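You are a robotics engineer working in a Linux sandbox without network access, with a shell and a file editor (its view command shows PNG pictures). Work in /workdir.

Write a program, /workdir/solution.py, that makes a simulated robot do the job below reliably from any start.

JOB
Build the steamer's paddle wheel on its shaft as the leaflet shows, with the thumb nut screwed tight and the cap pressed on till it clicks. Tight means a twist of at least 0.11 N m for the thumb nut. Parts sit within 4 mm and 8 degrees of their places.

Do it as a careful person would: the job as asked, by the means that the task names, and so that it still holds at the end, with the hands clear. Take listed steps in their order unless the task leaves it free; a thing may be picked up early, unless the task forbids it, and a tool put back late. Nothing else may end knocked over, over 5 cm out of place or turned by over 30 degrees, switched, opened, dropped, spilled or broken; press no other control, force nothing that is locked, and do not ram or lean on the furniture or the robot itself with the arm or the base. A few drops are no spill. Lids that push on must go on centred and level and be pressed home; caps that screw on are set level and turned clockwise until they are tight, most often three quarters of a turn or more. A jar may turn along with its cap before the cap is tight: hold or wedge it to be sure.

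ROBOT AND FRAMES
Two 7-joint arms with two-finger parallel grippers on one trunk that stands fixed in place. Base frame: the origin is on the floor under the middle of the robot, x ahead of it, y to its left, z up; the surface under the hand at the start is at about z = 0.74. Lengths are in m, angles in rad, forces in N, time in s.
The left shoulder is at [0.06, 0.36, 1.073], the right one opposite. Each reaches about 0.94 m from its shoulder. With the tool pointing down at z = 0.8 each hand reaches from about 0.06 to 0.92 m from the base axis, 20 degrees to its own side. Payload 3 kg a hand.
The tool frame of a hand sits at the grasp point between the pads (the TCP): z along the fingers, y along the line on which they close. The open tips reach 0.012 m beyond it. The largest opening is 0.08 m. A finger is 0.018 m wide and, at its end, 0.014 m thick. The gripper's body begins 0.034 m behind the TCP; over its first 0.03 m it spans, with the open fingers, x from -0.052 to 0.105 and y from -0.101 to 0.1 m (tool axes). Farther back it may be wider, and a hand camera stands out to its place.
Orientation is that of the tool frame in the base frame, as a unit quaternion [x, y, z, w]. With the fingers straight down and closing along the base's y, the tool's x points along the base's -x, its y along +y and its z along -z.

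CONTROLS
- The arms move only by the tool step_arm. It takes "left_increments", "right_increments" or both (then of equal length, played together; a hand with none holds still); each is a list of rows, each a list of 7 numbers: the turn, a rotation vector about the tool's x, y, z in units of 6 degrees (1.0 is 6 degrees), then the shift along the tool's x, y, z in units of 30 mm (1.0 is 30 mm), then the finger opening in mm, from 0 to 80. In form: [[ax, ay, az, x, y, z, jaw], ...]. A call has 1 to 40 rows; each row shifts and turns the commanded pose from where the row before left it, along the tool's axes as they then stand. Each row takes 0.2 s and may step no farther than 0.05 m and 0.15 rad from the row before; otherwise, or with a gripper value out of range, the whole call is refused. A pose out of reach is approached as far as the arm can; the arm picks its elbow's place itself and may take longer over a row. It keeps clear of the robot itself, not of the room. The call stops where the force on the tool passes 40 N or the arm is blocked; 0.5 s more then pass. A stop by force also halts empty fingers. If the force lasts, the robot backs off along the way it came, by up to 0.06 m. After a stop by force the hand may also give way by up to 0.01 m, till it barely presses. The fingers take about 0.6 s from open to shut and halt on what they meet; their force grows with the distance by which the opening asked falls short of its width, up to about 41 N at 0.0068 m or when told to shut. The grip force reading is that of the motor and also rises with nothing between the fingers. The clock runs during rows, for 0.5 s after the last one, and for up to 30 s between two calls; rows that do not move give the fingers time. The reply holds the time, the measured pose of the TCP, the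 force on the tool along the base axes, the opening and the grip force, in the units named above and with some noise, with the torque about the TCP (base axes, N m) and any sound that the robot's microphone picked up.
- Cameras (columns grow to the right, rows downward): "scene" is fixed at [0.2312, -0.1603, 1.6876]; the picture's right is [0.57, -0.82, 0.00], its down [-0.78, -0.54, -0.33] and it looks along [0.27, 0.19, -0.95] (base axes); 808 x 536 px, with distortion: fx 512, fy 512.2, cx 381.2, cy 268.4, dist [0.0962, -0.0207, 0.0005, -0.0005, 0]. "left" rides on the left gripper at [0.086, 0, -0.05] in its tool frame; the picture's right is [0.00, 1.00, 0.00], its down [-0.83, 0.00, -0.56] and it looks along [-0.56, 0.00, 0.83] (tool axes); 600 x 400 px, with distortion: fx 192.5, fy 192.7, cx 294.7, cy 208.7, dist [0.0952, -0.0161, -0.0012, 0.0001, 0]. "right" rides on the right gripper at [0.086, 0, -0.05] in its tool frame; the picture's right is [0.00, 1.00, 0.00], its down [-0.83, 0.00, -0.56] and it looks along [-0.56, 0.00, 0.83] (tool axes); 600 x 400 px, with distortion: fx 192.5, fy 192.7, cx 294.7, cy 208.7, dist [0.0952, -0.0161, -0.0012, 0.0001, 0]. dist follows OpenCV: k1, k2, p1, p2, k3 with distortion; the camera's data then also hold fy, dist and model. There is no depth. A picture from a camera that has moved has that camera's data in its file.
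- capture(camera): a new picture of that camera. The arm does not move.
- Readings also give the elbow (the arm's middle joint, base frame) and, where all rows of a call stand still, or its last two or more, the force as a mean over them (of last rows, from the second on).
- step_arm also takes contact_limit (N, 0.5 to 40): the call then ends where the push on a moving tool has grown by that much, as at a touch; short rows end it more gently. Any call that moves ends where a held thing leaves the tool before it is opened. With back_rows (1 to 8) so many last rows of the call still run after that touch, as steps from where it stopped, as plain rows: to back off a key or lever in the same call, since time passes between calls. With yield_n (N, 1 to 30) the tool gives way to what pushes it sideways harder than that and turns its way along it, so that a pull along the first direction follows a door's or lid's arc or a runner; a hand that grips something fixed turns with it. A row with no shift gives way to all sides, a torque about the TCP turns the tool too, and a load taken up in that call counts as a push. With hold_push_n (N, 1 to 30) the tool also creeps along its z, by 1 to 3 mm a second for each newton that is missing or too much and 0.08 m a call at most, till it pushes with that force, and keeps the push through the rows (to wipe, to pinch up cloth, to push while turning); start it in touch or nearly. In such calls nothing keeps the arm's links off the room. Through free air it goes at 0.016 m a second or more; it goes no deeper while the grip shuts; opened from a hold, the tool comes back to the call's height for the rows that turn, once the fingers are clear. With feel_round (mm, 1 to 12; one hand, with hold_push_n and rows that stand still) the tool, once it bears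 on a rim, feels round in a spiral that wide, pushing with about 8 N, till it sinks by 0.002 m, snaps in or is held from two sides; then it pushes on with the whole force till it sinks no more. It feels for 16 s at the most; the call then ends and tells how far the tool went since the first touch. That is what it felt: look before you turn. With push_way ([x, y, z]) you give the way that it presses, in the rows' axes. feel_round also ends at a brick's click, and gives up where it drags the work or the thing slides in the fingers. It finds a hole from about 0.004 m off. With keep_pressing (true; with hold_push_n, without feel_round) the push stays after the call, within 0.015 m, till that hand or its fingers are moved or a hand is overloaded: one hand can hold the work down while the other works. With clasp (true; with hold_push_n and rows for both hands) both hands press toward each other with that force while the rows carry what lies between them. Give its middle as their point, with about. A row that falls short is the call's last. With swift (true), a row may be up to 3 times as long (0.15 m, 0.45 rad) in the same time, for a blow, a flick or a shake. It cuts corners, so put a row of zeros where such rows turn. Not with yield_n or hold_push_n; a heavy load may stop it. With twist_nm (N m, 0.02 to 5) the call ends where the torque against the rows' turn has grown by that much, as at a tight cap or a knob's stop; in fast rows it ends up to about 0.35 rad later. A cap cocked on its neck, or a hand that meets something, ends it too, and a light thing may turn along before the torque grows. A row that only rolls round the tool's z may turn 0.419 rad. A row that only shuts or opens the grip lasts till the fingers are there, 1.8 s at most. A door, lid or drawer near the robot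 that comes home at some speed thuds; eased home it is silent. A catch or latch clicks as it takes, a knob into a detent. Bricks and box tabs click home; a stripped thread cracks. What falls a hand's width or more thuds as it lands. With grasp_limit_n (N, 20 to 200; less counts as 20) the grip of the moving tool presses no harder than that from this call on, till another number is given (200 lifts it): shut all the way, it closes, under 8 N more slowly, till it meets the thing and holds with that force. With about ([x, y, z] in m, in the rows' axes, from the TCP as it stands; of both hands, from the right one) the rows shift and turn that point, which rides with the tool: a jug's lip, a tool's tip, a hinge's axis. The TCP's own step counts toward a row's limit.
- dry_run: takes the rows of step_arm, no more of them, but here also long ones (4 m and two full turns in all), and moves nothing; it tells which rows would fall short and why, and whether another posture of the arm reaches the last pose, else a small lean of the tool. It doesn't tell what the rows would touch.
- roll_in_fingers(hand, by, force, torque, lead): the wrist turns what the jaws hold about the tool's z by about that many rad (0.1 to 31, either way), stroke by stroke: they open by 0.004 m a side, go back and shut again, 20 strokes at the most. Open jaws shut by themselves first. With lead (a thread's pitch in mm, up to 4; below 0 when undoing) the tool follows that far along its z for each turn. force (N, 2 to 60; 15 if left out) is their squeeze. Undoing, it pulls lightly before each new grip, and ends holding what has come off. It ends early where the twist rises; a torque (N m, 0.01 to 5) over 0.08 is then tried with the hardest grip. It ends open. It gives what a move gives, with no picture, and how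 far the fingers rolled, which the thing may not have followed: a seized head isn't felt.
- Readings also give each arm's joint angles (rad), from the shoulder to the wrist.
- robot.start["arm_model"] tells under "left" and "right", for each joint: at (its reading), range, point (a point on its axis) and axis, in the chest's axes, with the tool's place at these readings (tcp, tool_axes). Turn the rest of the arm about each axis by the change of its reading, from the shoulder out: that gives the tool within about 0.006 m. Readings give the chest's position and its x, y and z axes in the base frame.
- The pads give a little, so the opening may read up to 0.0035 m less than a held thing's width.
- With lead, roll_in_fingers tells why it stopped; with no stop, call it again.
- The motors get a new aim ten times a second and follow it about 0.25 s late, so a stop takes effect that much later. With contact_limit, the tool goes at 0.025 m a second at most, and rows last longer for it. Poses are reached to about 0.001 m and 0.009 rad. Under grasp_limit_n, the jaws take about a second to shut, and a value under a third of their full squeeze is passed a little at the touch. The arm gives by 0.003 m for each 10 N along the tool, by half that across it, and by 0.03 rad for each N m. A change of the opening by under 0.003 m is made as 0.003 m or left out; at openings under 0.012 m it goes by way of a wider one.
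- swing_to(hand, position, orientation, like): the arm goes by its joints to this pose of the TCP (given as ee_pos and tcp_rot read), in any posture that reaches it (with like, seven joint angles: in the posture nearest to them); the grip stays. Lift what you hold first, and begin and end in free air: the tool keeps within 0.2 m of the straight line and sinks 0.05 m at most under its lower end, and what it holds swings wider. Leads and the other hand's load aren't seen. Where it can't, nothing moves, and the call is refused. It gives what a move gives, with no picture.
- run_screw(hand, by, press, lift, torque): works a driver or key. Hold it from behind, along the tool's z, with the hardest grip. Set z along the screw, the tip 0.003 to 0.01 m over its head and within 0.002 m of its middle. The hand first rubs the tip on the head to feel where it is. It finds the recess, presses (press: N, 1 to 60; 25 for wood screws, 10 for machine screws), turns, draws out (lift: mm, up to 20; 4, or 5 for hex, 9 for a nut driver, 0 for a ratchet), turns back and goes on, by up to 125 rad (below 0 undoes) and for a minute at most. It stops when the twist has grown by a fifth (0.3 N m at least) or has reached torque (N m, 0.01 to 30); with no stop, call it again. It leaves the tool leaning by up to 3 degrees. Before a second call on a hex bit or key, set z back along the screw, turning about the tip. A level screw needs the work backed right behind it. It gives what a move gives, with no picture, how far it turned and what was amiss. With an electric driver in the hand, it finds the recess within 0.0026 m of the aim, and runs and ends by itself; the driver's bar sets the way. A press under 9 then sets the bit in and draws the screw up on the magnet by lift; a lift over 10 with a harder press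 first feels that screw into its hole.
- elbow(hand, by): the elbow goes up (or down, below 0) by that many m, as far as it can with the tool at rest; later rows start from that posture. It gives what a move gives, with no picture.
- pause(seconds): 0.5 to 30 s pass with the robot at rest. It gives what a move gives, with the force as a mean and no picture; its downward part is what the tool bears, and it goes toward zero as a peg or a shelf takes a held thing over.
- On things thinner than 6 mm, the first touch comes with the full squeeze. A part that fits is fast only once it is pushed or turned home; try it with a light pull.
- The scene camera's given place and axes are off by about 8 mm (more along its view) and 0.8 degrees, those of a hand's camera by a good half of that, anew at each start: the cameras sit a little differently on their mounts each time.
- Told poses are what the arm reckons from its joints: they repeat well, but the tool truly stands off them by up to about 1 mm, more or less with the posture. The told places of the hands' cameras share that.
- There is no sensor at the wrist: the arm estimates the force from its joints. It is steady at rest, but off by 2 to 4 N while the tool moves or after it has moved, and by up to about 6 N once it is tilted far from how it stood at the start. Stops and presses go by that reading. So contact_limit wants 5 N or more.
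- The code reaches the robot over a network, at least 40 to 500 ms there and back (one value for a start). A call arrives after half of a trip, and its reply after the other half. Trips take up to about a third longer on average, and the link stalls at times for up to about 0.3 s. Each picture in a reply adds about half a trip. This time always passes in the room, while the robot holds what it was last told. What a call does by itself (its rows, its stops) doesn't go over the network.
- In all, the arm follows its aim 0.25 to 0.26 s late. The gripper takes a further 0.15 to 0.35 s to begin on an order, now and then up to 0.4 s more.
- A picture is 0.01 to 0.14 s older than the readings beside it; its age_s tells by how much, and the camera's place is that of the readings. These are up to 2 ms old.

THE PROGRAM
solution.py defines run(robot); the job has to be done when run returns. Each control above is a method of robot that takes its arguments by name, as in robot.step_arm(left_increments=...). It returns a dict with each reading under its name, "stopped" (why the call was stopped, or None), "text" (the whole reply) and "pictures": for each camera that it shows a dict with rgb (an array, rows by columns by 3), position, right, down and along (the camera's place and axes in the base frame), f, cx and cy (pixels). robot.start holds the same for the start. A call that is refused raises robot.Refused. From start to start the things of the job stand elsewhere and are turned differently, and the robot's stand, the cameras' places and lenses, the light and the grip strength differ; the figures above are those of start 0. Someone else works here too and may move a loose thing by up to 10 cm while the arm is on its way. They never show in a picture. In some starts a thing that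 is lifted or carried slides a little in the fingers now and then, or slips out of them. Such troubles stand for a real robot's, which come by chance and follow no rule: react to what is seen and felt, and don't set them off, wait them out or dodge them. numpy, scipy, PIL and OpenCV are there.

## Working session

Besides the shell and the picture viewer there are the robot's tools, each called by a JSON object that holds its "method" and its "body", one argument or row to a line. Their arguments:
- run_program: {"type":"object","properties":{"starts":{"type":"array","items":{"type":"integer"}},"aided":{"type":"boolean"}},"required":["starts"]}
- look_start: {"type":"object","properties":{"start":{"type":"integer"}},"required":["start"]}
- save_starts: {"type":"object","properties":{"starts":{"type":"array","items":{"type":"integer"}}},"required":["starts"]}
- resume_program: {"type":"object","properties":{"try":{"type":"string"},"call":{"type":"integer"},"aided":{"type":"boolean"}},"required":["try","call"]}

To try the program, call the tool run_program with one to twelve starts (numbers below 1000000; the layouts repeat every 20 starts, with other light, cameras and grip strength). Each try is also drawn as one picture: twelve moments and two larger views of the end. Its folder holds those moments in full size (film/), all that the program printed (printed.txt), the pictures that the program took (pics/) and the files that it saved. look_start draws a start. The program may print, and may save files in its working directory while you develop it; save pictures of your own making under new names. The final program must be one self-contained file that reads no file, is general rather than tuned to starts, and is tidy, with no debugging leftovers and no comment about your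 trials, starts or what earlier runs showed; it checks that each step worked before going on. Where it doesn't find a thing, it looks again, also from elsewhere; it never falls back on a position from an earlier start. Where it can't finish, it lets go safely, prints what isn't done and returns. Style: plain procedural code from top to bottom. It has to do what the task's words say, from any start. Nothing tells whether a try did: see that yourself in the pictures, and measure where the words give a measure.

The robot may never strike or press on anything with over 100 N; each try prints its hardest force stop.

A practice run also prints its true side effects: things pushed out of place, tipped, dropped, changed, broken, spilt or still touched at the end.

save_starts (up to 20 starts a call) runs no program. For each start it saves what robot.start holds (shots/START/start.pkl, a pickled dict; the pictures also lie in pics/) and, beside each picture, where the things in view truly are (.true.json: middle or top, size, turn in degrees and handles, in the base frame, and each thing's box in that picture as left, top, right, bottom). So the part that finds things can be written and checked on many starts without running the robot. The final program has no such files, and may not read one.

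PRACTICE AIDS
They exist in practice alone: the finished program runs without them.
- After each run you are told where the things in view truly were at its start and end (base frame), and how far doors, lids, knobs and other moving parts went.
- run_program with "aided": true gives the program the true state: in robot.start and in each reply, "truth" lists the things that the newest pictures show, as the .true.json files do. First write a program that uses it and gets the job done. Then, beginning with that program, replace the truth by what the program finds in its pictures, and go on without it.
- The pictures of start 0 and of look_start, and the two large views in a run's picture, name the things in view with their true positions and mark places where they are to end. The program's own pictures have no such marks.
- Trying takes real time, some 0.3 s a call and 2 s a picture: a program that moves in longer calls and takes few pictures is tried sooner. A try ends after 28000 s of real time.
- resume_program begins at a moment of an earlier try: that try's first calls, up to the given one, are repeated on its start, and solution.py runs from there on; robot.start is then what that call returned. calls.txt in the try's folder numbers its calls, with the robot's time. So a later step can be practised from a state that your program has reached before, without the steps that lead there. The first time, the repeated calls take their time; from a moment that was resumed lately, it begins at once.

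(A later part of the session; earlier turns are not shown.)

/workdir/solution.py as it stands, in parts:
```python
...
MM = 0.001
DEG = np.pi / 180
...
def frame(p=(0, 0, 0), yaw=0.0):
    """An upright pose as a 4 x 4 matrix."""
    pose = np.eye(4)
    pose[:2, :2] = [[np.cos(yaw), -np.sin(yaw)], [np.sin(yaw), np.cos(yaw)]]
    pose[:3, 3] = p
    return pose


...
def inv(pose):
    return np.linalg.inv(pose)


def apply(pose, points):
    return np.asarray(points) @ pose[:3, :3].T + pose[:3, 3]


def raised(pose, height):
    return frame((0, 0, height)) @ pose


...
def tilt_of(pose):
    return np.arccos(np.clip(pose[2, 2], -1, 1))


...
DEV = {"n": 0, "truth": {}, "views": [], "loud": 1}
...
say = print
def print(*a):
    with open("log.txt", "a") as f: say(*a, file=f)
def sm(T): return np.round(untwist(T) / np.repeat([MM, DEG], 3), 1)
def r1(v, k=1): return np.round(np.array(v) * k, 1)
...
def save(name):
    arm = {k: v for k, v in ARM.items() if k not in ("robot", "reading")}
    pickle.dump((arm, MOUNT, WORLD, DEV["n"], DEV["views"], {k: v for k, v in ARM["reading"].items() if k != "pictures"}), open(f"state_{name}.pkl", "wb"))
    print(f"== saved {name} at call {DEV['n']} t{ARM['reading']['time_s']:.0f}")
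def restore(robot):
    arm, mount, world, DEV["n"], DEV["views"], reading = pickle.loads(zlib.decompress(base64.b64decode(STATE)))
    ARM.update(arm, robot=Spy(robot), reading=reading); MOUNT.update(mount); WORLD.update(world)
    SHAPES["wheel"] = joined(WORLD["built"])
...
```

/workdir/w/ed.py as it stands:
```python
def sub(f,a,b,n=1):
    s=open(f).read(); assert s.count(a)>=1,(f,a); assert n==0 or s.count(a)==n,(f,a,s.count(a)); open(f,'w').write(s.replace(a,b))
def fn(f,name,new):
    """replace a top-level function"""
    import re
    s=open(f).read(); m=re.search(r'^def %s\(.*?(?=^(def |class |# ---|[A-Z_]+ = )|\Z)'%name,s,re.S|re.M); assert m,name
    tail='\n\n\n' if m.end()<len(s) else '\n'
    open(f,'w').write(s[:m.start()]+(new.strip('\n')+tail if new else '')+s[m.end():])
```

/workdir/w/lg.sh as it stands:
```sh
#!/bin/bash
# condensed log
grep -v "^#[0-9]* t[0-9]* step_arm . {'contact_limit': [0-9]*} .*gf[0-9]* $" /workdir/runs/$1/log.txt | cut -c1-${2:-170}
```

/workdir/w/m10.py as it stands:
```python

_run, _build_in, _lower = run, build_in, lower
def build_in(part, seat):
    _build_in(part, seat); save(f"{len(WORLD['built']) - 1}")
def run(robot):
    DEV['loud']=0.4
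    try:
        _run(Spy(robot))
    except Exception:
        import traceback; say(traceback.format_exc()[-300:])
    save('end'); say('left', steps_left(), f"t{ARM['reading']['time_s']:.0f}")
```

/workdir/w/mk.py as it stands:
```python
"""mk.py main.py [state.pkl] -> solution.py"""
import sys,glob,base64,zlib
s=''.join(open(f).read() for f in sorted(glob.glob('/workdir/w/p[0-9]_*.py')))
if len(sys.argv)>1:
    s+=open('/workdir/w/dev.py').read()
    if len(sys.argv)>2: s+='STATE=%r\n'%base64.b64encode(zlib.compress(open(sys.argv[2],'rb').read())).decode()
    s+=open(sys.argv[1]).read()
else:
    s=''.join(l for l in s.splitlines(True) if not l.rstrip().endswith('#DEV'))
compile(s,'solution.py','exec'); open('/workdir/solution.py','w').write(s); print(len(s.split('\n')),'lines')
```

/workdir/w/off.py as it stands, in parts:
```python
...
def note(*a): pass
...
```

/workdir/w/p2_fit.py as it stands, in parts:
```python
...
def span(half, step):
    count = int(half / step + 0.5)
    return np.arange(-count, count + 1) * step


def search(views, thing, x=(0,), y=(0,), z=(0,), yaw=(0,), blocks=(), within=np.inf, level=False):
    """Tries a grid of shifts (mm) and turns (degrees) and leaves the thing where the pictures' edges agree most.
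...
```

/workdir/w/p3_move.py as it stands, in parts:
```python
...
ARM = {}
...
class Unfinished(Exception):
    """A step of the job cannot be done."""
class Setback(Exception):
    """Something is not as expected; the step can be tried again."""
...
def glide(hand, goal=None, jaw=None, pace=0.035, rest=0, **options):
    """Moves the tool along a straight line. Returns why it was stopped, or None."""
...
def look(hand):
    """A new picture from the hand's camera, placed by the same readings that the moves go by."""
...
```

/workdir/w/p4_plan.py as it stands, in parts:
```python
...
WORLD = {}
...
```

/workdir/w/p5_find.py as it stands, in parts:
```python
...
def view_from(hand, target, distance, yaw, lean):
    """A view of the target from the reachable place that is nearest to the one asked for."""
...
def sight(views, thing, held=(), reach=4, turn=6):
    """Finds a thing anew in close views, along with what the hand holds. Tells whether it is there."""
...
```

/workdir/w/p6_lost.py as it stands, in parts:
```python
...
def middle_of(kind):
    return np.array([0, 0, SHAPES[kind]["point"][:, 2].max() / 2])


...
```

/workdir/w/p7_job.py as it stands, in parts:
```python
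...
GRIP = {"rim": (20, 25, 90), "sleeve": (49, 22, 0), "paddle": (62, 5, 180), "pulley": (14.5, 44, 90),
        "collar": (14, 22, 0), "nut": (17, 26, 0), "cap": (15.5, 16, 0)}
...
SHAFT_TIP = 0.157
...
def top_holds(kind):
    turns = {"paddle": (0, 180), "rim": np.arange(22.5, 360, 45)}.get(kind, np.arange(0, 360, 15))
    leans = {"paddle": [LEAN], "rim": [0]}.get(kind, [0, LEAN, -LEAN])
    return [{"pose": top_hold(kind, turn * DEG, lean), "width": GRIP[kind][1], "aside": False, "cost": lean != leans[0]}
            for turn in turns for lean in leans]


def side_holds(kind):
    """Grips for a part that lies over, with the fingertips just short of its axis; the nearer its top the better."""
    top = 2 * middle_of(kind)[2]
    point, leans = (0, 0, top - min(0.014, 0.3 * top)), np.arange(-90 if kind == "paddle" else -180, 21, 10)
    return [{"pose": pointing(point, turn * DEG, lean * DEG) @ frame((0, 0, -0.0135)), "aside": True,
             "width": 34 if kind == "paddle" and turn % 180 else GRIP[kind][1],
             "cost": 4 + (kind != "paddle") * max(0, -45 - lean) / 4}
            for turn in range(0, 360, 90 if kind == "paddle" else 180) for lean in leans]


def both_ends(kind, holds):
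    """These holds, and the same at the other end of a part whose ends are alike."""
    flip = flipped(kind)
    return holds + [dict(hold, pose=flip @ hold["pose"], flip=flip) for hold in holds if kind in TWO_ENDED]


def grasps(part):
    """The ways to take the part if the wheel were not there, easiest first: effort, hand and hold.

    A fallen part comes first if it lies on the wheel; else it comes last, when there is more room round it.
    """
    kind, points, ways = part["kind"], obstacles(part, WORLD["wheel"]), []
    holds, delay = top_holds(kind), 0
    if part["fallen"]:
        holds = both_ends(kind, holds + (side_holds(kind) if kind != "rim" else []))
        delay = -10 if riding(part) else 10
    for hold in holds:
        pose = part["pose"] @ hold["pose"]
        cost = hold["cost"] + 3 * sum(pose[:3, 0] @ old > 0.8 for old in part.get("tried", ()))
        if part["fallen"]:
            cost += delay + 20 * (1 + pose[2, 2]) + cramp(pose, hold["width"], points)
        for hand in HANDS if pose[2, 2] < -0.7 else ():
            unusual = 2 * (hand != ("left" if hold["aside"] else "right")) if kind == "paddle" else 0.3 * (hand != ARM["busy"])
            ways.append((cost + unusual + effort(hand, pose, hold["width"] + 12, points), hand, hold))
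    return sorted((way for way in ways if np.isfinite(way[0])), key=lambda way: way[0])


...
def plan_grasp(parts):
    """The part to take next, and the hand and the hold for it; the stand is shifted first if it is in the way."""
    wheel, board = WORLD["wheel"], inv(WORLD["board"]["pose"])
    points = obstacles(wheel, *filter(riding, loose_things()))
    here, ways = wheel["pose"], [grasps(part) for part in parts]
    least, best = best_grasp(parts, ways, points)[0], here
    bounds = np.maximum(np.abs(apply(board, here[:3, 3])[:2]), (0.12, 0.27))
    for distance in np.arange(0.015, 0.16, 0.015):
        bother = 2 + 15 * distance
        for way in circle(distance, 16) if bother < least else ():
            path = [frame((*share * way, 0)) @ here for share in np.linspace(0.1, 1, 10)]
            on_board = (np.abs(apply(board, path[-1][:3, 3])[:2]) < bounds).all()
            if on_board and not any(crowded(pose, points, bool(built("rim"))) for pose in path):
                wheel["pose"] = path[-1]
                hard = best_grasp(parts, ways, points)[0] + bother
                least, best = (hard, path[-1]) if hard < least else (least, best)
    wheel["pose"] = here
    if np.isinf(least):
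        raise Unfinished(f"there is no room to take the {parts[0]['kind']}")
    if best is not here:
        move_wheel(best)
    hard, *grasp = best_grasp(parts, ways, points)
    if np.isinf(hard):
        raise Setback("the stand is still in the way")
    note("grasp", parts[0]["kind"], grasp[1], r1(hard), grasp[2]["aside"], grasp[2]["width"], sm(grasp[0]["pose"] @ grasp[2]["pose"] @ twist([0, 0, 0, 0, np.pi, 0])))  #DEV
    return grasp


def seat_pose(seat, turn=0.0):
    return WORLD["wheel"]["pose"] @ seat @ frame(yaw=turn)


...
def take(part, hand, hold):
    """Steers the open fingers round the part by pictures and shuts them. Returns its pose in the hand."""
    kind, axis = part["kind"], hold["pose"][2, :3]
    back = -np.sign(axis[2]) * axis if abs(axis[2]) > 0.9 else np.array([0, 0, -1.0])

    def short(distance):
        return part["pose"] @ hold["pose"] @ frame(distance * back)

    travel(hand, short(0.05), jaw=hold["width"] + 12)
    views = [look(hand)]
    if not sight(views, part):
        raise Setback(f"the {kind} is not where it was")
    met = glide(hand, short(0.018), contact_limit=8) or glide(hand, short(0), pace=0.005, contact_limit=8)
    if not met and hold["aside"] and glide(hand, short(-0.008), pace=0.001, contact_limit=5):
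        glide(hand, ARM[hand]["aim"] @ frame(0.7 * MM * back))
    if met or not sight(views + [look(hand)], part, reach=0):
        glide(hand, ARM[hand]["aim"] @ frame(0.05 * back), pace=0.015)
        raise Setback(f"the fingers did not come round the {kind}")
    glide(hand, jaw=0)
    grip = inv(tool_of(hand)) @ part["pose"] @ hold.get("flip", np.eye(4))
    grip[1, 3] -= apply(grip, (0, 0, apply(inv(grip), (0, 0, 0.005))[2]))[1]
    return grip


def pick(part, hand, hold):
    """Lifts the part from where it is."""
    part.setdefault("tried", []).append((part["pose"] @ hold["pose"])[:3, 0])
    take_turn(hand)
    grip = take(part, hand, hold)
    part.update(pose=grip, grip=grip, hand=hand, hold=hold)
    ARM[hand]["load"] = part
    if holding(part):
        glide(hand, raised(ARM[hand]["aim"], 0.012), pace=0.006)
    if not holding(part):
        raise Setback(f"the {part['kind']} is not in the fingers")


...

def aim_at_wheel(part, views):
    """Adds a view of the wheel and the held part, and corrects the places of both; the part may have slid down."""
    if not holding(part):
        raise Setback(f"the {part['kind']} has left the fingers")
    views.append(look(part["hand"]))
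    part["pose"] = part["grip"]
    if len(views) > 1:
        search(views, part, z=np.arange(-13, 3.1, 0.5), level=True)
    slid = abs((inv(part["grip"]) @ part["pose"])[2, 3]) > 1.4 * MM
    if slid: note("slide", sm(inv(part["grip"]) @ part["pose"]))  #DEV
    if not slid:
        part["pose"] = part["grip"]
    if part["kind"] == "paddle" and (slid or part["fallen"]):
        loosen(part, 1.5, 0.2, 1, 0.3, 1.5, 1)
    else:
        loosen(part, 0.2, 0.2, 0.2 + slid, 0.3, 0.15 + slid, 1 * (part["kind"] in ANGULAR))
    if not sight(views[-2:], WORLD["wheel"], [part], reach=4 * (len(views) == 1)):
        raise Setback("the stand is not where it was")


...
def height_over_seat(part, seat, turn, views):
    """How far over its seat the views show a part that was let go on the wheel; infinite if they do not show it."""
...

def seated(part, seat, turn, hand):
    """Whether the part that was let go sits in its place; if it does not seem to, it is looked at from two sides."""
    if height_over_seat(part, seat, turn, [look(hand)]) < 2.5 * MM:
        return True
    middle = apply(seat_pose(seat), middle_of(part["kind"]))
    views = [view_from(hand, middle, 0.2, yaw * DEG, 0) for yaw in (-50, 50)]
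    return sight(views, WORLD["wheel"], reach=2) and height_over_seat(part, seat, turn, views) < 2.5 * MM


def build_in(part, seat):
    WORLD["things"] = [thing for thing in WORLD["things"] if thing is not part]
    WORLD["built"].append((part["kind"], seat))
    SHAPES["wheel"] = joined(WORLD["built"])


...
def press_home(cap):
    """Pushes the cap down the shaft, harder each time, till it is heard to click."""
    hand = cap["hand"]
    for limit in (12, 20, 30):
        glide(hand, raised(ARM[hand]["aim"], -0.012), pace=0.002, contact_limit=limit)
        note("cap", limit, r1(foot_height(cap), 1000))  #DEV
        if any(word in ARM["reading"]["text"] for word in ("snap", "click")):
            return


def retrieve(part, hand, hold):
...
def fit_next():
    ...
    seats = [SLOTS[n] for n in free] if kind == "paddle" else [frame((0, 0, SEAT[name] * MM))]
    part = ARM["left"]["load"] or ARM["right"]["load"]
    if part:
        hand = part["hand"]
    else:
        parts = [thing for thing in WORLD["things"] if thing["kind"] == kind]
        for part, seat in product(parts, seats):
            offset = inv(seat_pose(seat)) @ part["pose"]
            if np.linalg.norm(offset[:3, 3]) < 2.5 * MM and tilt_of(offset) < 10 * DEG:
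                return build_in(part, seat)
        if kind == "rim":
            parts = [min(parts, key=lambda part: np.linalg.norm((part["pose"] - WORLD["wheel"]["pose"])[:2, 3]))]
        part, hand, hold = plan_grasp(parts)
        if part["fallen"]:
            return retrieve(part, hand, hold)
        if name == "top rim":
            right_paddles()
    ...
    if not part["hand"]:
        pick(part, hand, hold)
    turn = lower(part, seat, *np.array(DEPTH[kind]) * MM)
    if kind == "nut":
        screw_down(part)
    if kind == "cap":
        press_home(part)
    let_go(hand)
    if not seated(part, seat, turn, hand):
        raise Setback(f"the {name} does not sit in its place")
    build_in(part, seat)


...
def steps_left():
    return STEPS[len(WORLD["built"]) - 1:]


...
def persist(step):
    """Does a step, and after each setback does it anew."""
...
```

```bash
cd /workdir/w; python3 - <<'EOF'
from ed import *
f='p7_job.py'
sub(f,'''def aim_at_wheel(part, views):''','''def slip_of(part, views):
    """How far the held part has slid (mm) and turned (degrees) in the fingers. Views from before a slide are dropped."""
    slides, turns = np.arange(-13, 3.1, 0.5), span(12 * (part["kind"] == "rim"), 1.5)
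    before, now = (search([view], dict(part, pose=part["grip"]), z=slides, yaw=turns, level=True) for view in views[-2:])
    row, column = np.unravel_index((now + np.maximum(before, before.max() - 0.08)).argmax(), now.shape)
    if before[row, column] < before.max() - 0.08:
        del views[:-1]
    return slides[column], turns[row]


def aim_at_wheel(part, views):''')
sub(f,'''    part["pose"] = part["grip"]
    if len(views) > 1:
        search(views, part, z=np.arange(-13, 3.1, 0.5), level=True)
    slid = abs((inv(part["grip"]) @ part["pose"])[2, 3]) > 1.4 * MM
    if slid: note("slide", sm(inv(part["grip"]) @ part["pose"]))  #DEV
    if not slid:
        part["pose"] = part["grip"]
''','''    slide, turn = slip_of(part, views) if len(views) > 1 else (0, 0)
    slid = abs(slide) > 1.4 or turn != 0
    part["pose"] = part["grip"] @ frame((0, 0, slid * slide * MM), turn * DEG)
    if slid: note("slide", slide, turn, len(views))  #DEV
''')
sub(f,'''def both_ends(kind, holds):''','''def shaft_holds(part):
    """Grips for a part that hangs on the shaft: from straight above, no lower than the palm can come over its tip."""
    under_tip = WORLD["wheel"]["pose"][2, 3] + SHAFT_TIP - part["pose"][2, 3]
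    short = max(0, under_tip - 0.031 - GRIP[part["kind"]][0] * MM)
    return [dict(hold, pose=raised(hold["pose"], short), feel=short > 0, lift=under_tip + 0.005)
            for hold in top_holds(part["kind"]) if not hold["cost"]]


def both_ends(kind, holds):''')
sub(f,'''@ frame((0, 0, -0.0135)), "aside": True,''','''@ frame((0, 0, -0.0135)), "aside": True, "feel": True,''')
sub(f,'''        holds = both_ends(kind, holds + (side_holds(kind) if kind != "rim" else []))
''','''        holds = both_ends(kind, holds + (side_holds(kind) if kind != "rim" else []))
        if np.linalg.norm((part["pose"] - WORLD["wheel"]["pose"])[:2, 3]) < 4 * MM and tilt_of(part["pose"]) < 20 * DEG:
            holds = shaft_holds(part)
''')
sub(f,'''if not met and hold["aside"] and glide''','''if not met and hold.get("feel") and glide''')
sub(f,'''glide(hand, raised(ARM[hand]["aim"], 0.012), pace=0.006)
    if not holding''','''glide(hand, raised(ARM[hand]["aim"], hold.get("lift", 0.012)), pace=0.005)
    if not holding''')
sub(f,'''    for distance in np.arange(0.015, 0.16, 0.015):
''','''    for distance in np.arange(0.015, 0.16, 0.015) if np.isinf(least) or not any(map(riding, parts)) else ():
''')
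fn(f,'seated','''def seated(part, seat, turn, hand):
    """Whether the part that was let go sits in its place; if it does not seem to, it is looked at from two sides."""
    height = height_over_seat(part, seat, turn, [look(hand)])
    if height > 2.5 * MM:
        middle = apply(seat_pose(seat), middle_of(part["kind"]))
        views = [view_from(hand, middle, 0.2, yaw * DEG, 0) for yaw in (-50, 50)]
        height = height_over_seat(part, seat, turn, views) if sight(views, WORLD["wheel"], reach=2) else np.inf
    if np.isinf(height):
        raise Setback(f"the {part['kind']} is not seen on the wheel")
    return height < 2.5 * MM
''')
sub(f,'''        if any(word in ARM["reading"]["text"] for word in ("snap", "click")):
            return
''','''        if any(word in ARM["reading"]["text"] for word in ("snap", "click")):
            return
    raise Setback("the cap does not click")
''')
sub(f,'''    if not seated(part, seat, turn, hand):
        raise Setback(f"the {name} does not sit in its place")
    build_in(part, seat)
''','''    if kind == "cap" or seated(part, seat, turn, hand):
        build_in(part, seat)
    elif kind == "nut":
        raise Unfinished("the thumb nut jams before it is down")
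    else:
        print(f"The {name} has caught above its place and is taken off again.")
        part["fallen"] = True
''')
sub(f,'''            if np.linalg.norm(offset[:3, 3]) < 2.5 * MM and tilt_of(offset) < 10 * DEG:''','''            if kind != "cap" and np.linalg.norm(offset[:3, 3]) < 2.5 * MM and tilt_of(offset) < 10 * DEG:''')
EOF
cat > m11.py <<'EOF'

def twist_test(robot):
    h='right'
    def go(deg,n,jaw,**kw):
        r=robot.step_arm(right_increments=[[0,0,deg/6/n,0,0,0,jaw]]*n,**kw)
        q=Rotation.from_quat(r['right_tcp_rot']).as_matrix()
        print(deg,jaw,kw,'yaw',r1(np.arctan2(q[1,0],q[0,0])/DEG),'z',r1(r['right_ee_pos'][2],1000),'Tz',r['right_ft_torque'][2],'F',r['right_contact_force'][2],'gap',r['right_finger_gap'],(r['stopped'] or '')[:60],[t['yaw'] for t in r.get('truth') or [] if t['name'] in('wheel shaft stand','thumb nut')],[l for l in r['text'].split('\n') if 'sound' in l or 'crack' in l])
        return q
    def tr(): r=robot.capture(camera=h); print('   truth',[(t['name'][-5:],t['yaw']) for t in r['truth'] if t['name'] in('wheel shaft stand','thumb nut')])
    tr()
    for lim in (0.03,0.05,0.08,0.12):
        go(10,10,40,twist_nm=lim); go(-10,4,40)
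    go(-30,6,40); go(0,1,0); tr()
    for lim in (0.05,0.08,0.11,0.14,0.17,0.2,0.25,0.3):
        go(8,16,0,twist_nm=lim); tr()
def run(robot):
    if robot.start['time_s']>800: return twist_test(robot)
    restore(robot); DEV['loud']=0.4
    part=min([t for t in WORLD['things'] if t['kind']=='rim'],key=lambda t:-t['pose'][2,3]); part['fallen']=True
    try:
        for i in range(4):
            if len(steps_left())==5: persist(fit_next); save(f'r{i}')
    except Exception:
        import traceback; say(traceback.format_exc()[-400:])
    say(steps_left())
EOF
python3 mk.py m11.py ../runs/028_start401/state_sb295.pkl; sed -n '294,297p' ../runs/028_start401/calls.txt | cut -c1-100; sed -n '363,366p' ../runs/028_start403/calls.txt | cut -c1-100
```

```text
1854 lines
294 480.8 s step_arm
295 480.9 s capture
296 488.1 s swing_to
297 488.9 s step_arm
363 820.8 s roll_in_fingers
364 848.1 s roll_in_fingers
365 853.5 s step_arm
366 854.9 s step_arm
```

{"method": "resume_program", "body": {
  "try": "028_start401",
  "call": 295,
  "aided": true
}}

```text
start 401: the program ran to its end; ended at 641 s after 76 calls; force stops 0; side effects: none; picture: runs/029_start401/film.png
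truly, at the start (base frame, m): wheel shaft stand middle [0.634, 0.161, 0.827], turned 9.0 degrees; wheel rim middle [0.472, 0.376, 0.758], turned -89.0 degrees; wheel rim middle [0.64, 0.368, 0.758], turned 79.0 degrees; spacer sleeve middle [0.472, 0.251, 0.773], turned -21.0 degrees; paddle board middle [0.509, -0.06, 0.787], turned -89.0 degrees; paddle board middle [0.569, -0.059, 0.787], turned -89.0 degrees; paddle board middle [0.629, -0.059, 0.787], turned -89.0 degrees; paddle board middle [0.689, -0.058, 0.787], turned -89.0 degrees; paddle board middle [0.51, -0.132, 0.787], turned -89.0 degrees; paddle board middle [0.57, -0.131, 0.787], turned -89.0 degrees; paddle board middle [0.63, -0.131, 0.787], turned -89.0 degrees; paddle board middle [0.69, -0.13, 0.787], turned -89.0 degrees; belt pulley middle [0.487, 0.092, 0.755], turned 146.0 degrees; thrust collar middle [0.642, 0.245, 0.754], turned 14.0 degrees; thumb nut middle [0.464, 0.157, 0.756], turned -10.0 degrees; shaft cap middle [0.524, 0.16, 0.757], turned -133.0 degrees
truly, at the end (base frame, m): wheel shaft stand middle [0.635, 0.162, 0.827], turned -171.0 degrees; wheel rim middle [0.634, 0.162, 0.85], turned -80.0 degrees; wheel rim middle [0.635, 0.162, 0.784], turned -169.0 degrees; spacer sleeve middle [0.635, 0.162, 0.817], turned 155.0 degrees; paddle board middle [0.595, 0.189, 0.811], turned 146.0 degrees; paddle board middle [0.643, 0.115, 0.811], turned -79.0 degrees; paddle board middle [0.674, 0.135, 0.811], turned -34.0 degrees; paddle board middle [0.626, 0.209, 0.811], turned 100.0 degrees; paddle board middle [0.587, 0.153, 0.811], turned -169.0 degrees; paddle board middle [0.608, 0.122, 0.811], turned -124.0 degrees; paddle board middle [0.682, 0.171, 0.811], turned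 11.0 degrees; paddle board middle [0.662, 0.201, 0.811], turned 55.0 degrees; belt pulley middle [0.487, 0.092, 0.755], turned 146.0 degrees; thrust collar middle [0.642, 0.245, 0.754], turned 14.0 degrees; thumb nut middle [0.464, 0.157, 0.756], turned -10.0 degrees; shaft cap middle [0.524, 0.16, 0.757], turned -133.0 degrees
['pulley', 'collar', 'nut', 'cap']
```

{"method": "resume_program", "body": {
  "try": "028_start403",
  "call": 364,
  "aided": true
}}

```text
start 403: the program ran to its end; ended at 892 s after 28 calls; force stops 0; side effects: pw nut is still touched; picture: runs/030_start403/film.png
truly, at the start (base frame, m): wheel shaft stand middle [0.569, -0.021, 0.827], turned 83.0 degrees; wheel rim middle [0.547, 0.192, 0.758], turned -90.0 degrees; wheel rim middle [0.701, 0.197, 0.758], turned -6.0 degrees; spacer sleeve middle [0.708, -0.092, 0.773], turned -114.0 degrees; paddle board middle [0.535, -0.226, 0.787], turned -90.0 degrees; paddle board middle [0.595, -0.226, 0.787], turned -90.0 degrees; paddle board middle [0.655, -0.226, 0.787], turned -90.0 degrees; paddle board middle [0.715, -0.226, 0.787], turned -90.0 degrees; paddle board middle [0.535, -0.298, 0.787], turned -90.0 degrees; paddle board middle [0.595, -0.298, 0.787], turned -90.0 degrees; paddle board middle [0.655, -0.298, 0.787], turned -90.0 degrees; paddle board middle [0.715, -0.298, 0.787], turned -90.0 degrees; belt pulley middle [0.739, 0.055, 0.755], turned -14.0 degrees; thrust collar middle [0.751, -0.071, 0.754], turned -29.0 degrees; thumb nut middle [0.652, -0.026, 0.756], turned -105.0 degrees; shaft cap middle [0.503, 0.073, 0.757], turned 127.0 degrees
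truly, at the end (base frame, m): wheel shaft stand middle [0.513, 0.0, 0.827], turned -11.0 degrees; wheel rim middle [0.513, 0.0, 0.784], turned 168.0 degrees; wheel rim middle [0.513, 0.0, 0.85], turned -12.0 degrees; spacer sleeve middle [0.513, 0.0, 0.817], turned 168.0 degrees; paddle board middle [0.553, 0.026, 0.811], turned 33.0 degrees; paddle board middle [0.487, 0.04, 0.811], turned 123.0 degrees; paddle board middle [0.539, -0.04, 0.811], turned -57.0 degrees; paddle board middle [0.503, -0.047, 0.811], turned -102.0 degrees; paddle board middle [0.523, 0.047, 0.811], turned 78.0 degrees; paddle board middle [0.467, 0.01, 0.811], turned 168.0 degrees; paddle board middle [0.473, -0.026, 0.811], turned -148.0 degrees; belt pulley middle [0.513, 0.0, 0.865], turned -101.0 degrees; thrust collar middle [0.513, 0.0, 0.876], turned 35.0 degrees; thumb nut middle [0.513, 0.0, 0.889], turned 168.0 degrees; shaft cap middle [0.503, 0.073, 0.757], turned 127.0 degrees; paddle wheel work board middle [0.615, -0.036, 0.751], turned -90.0 degrees
```

```bash
cd /workdir/w; ./lg.sh 029_start401; cut -c1-200 ../runs/030_start403/log.txt
```

```text
  grasp rim left -5.8 False 25 [634.7 161.9 875.9  -0.    0.  -59.3]
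#301 t491 step_arm l {'contact_limit': 5} p[634.9 161.8 872. ] F[ 0.5 -0.2  1.9] Tz-0.02 gap37.4 gf0 stopped in row 7 (left hand): the force on the tool changed by as muc
  set down rim -0.0 -0.0 -13.5
#309 t511 step_arm l {'contact_limit': 5} p[634.2 400.3 775.3] F[ 0.1 -2.   2.1] Tz-0.06 gap24.4 gf36 stopped in row 21 (left hand): the force on the tool changed by as m
  lost ['rim']
  TRUTH #337 rim at [634. 400. 758.] off [ -0.7 238.2 -27.1] tilt 0
  hunted rim [633.9 401.7 759. ] [634.2 400.3 758.9] 0.1 [73.  85.3] truth off [-0.2 -0.3 -0.9] tilt 0
== saved r0 at call 345 t580
  grasp rim left 0.1 False 25 [ 634.2  400.3  770.1    0.     0.  -120.4]
  lean 0.0 30.3
  lean 0.0 31.6
  lean 0.0 29.4
  lean 0.0 29.1
  lean 0.0 26.5
  lean 0.0 26.6
  lean 0.0 25.6
  lean 0.0 31.3
  TRUTH #364 rim held at [635. 161. 943.] off [ 0.1  0.3 -2.8] tilt 0
  slide -1.5 3.0 2
  lowered rim 104.4 of 105.0 nudge 0.0 0
  on wheel [ 0.   0.1  0.4 -0.2 -0.1 -0.2] 85.6
== saved r1 at call 371 t641
   truth [('stand', -7.0), ('b nut', 178.0)]
10 40 {'twist_nm': 0.03} yaw 125.1 z 900.5 Tz -0.04 F -1.2 gap 0.0405 stopped in row 8 (right hand): the torque grew by the amount [-7.0, 178.0] []
-10 40 {} yaw 135.3 z 900.4 Tz 0.27 F -1.9 gap 0.0405  [-7.0, 178.0] []
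10 40 {'twist_nm': 0.05} yaw 125.2 z 900.6 Tz 0.01 F -1.5 gap 0.0405  [-7.0, 178.0] []
-10 40 {} yaw 135.0 z 900.4 Tz 0.02 F -1.4 gap 0.0405  [-7.0, 178.0] []
10 40 {'twist_nm': 0.08} yaw 124.9 z 900.4 Tz 0.04 F -2.0 gap 0.0405  [-7.0, 178.0] []
-10 40 {} yaw 135.1 z 900.5 Tz 0.01 F -1.8 gap 0.0405  [-7.0, 178.0] []
10 40 {'twist_nm': 0.12} yaw 125.3 z 900.5 Tz 0.16 F -1.5 gap 0.0405 stopped in row 10 (right hand): the torque grew by the amoun [-7.0, 178.0] []
-10 40 {} yaw 135.6 z 900.3 Tz 0.05 F -2.1 gap 0.0405  [-7.0, 178.0] []
-30 40 {} yaw 165.4 z 900.4 Tz 0.11 F -2.1 gap 0.0405  [-7.0, 178.0] []
0 0 {} yaw 165.2 z 900.5 Tz 0.14 F -2.0 gap 0.0251  [-7.0, 178.0] []
   truth [('stand', -7.0), ('b nut', 178.0)]
8 0 {'twist_nm': 0.05} yaw 165.1 z 900.5 Tz 0.14 F -1.9 gap 0.0251 stopped in row 3 (right hand): the torque grew by the amount [-7.0, 178.0] []
   truth [('stand', -7.0), ('b nut', 178.0)]
8 0 {'twist_nm': 0.08} yaw 164.9 z 900.5 Tz 0.14 F -1.7 gap 0.0251 stopped in row 3 (right hand): the torque grew by the amount [-7.0, 178.0] []
   truth [('stand', -7.0), ('b nut', 178.0)]
8 0 {'twist_nm': 0.11} yaw 164.7 z 900.5 Tz 0.14 F -1.7 gap 0.0251 stopped in row 3 (right hand): the torque grew by the amount [-7.0, 177.0] []
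   truth [('stand', -7.0), ('b nut', 177.0)]
8 0 {'twist_nm': 0.14} yaw 164.4 z 900.5 Tz 0.15 F -2.0 gap 0.0251 stopped in row 3 (right hand): the torque grew by the amount [-7.0, 177.0] []
   truth [('stand', -7.0), ('b nut', 177.0)]
8 0 {'twist_nm': 0.17} yaw 163.9 z 900.5 Tz 0.01 F -2.1 gap 0.0251 stopped in row 3 (right hand): the torque grew by the amount [-7.0, 177.0] []
   truth [('stand', -7.0), ('b nut', 177.0)]
8 0 {'twist_nm': 0.2} yaw 163.0 z 900.5 Tz 0.17 F -2.0 gap 0.0251 stopped in row 4 (right hand): the torque grew by the amount [-7.0, 176.0] []
   truth [('stand', -7.0), ('b nut', 176.0)]
8 0 {'twist_nm': 0.25} yaw 155.2 z 900.6 Tz 0.26 F -1.2 gap 0.0249  [-7.0, 171.0] []
   truth [('stand', -7.0), ('b nut', 171.0)]
8 0 {'twist_nm': 0.3} yaw 147.4 z 900.7 Tz 0.25 F -1.7 gap 0.0251  [-11.0, 168.0] []
   truth [('stand', -11.0), ('b nut', 168.0)]
```

```bash
cd /workdir/w; sed -i '/t = twist_now(hand); glide/d' p7_job.py; python3 mk.py m10.py
```

```text
1838 lines
```

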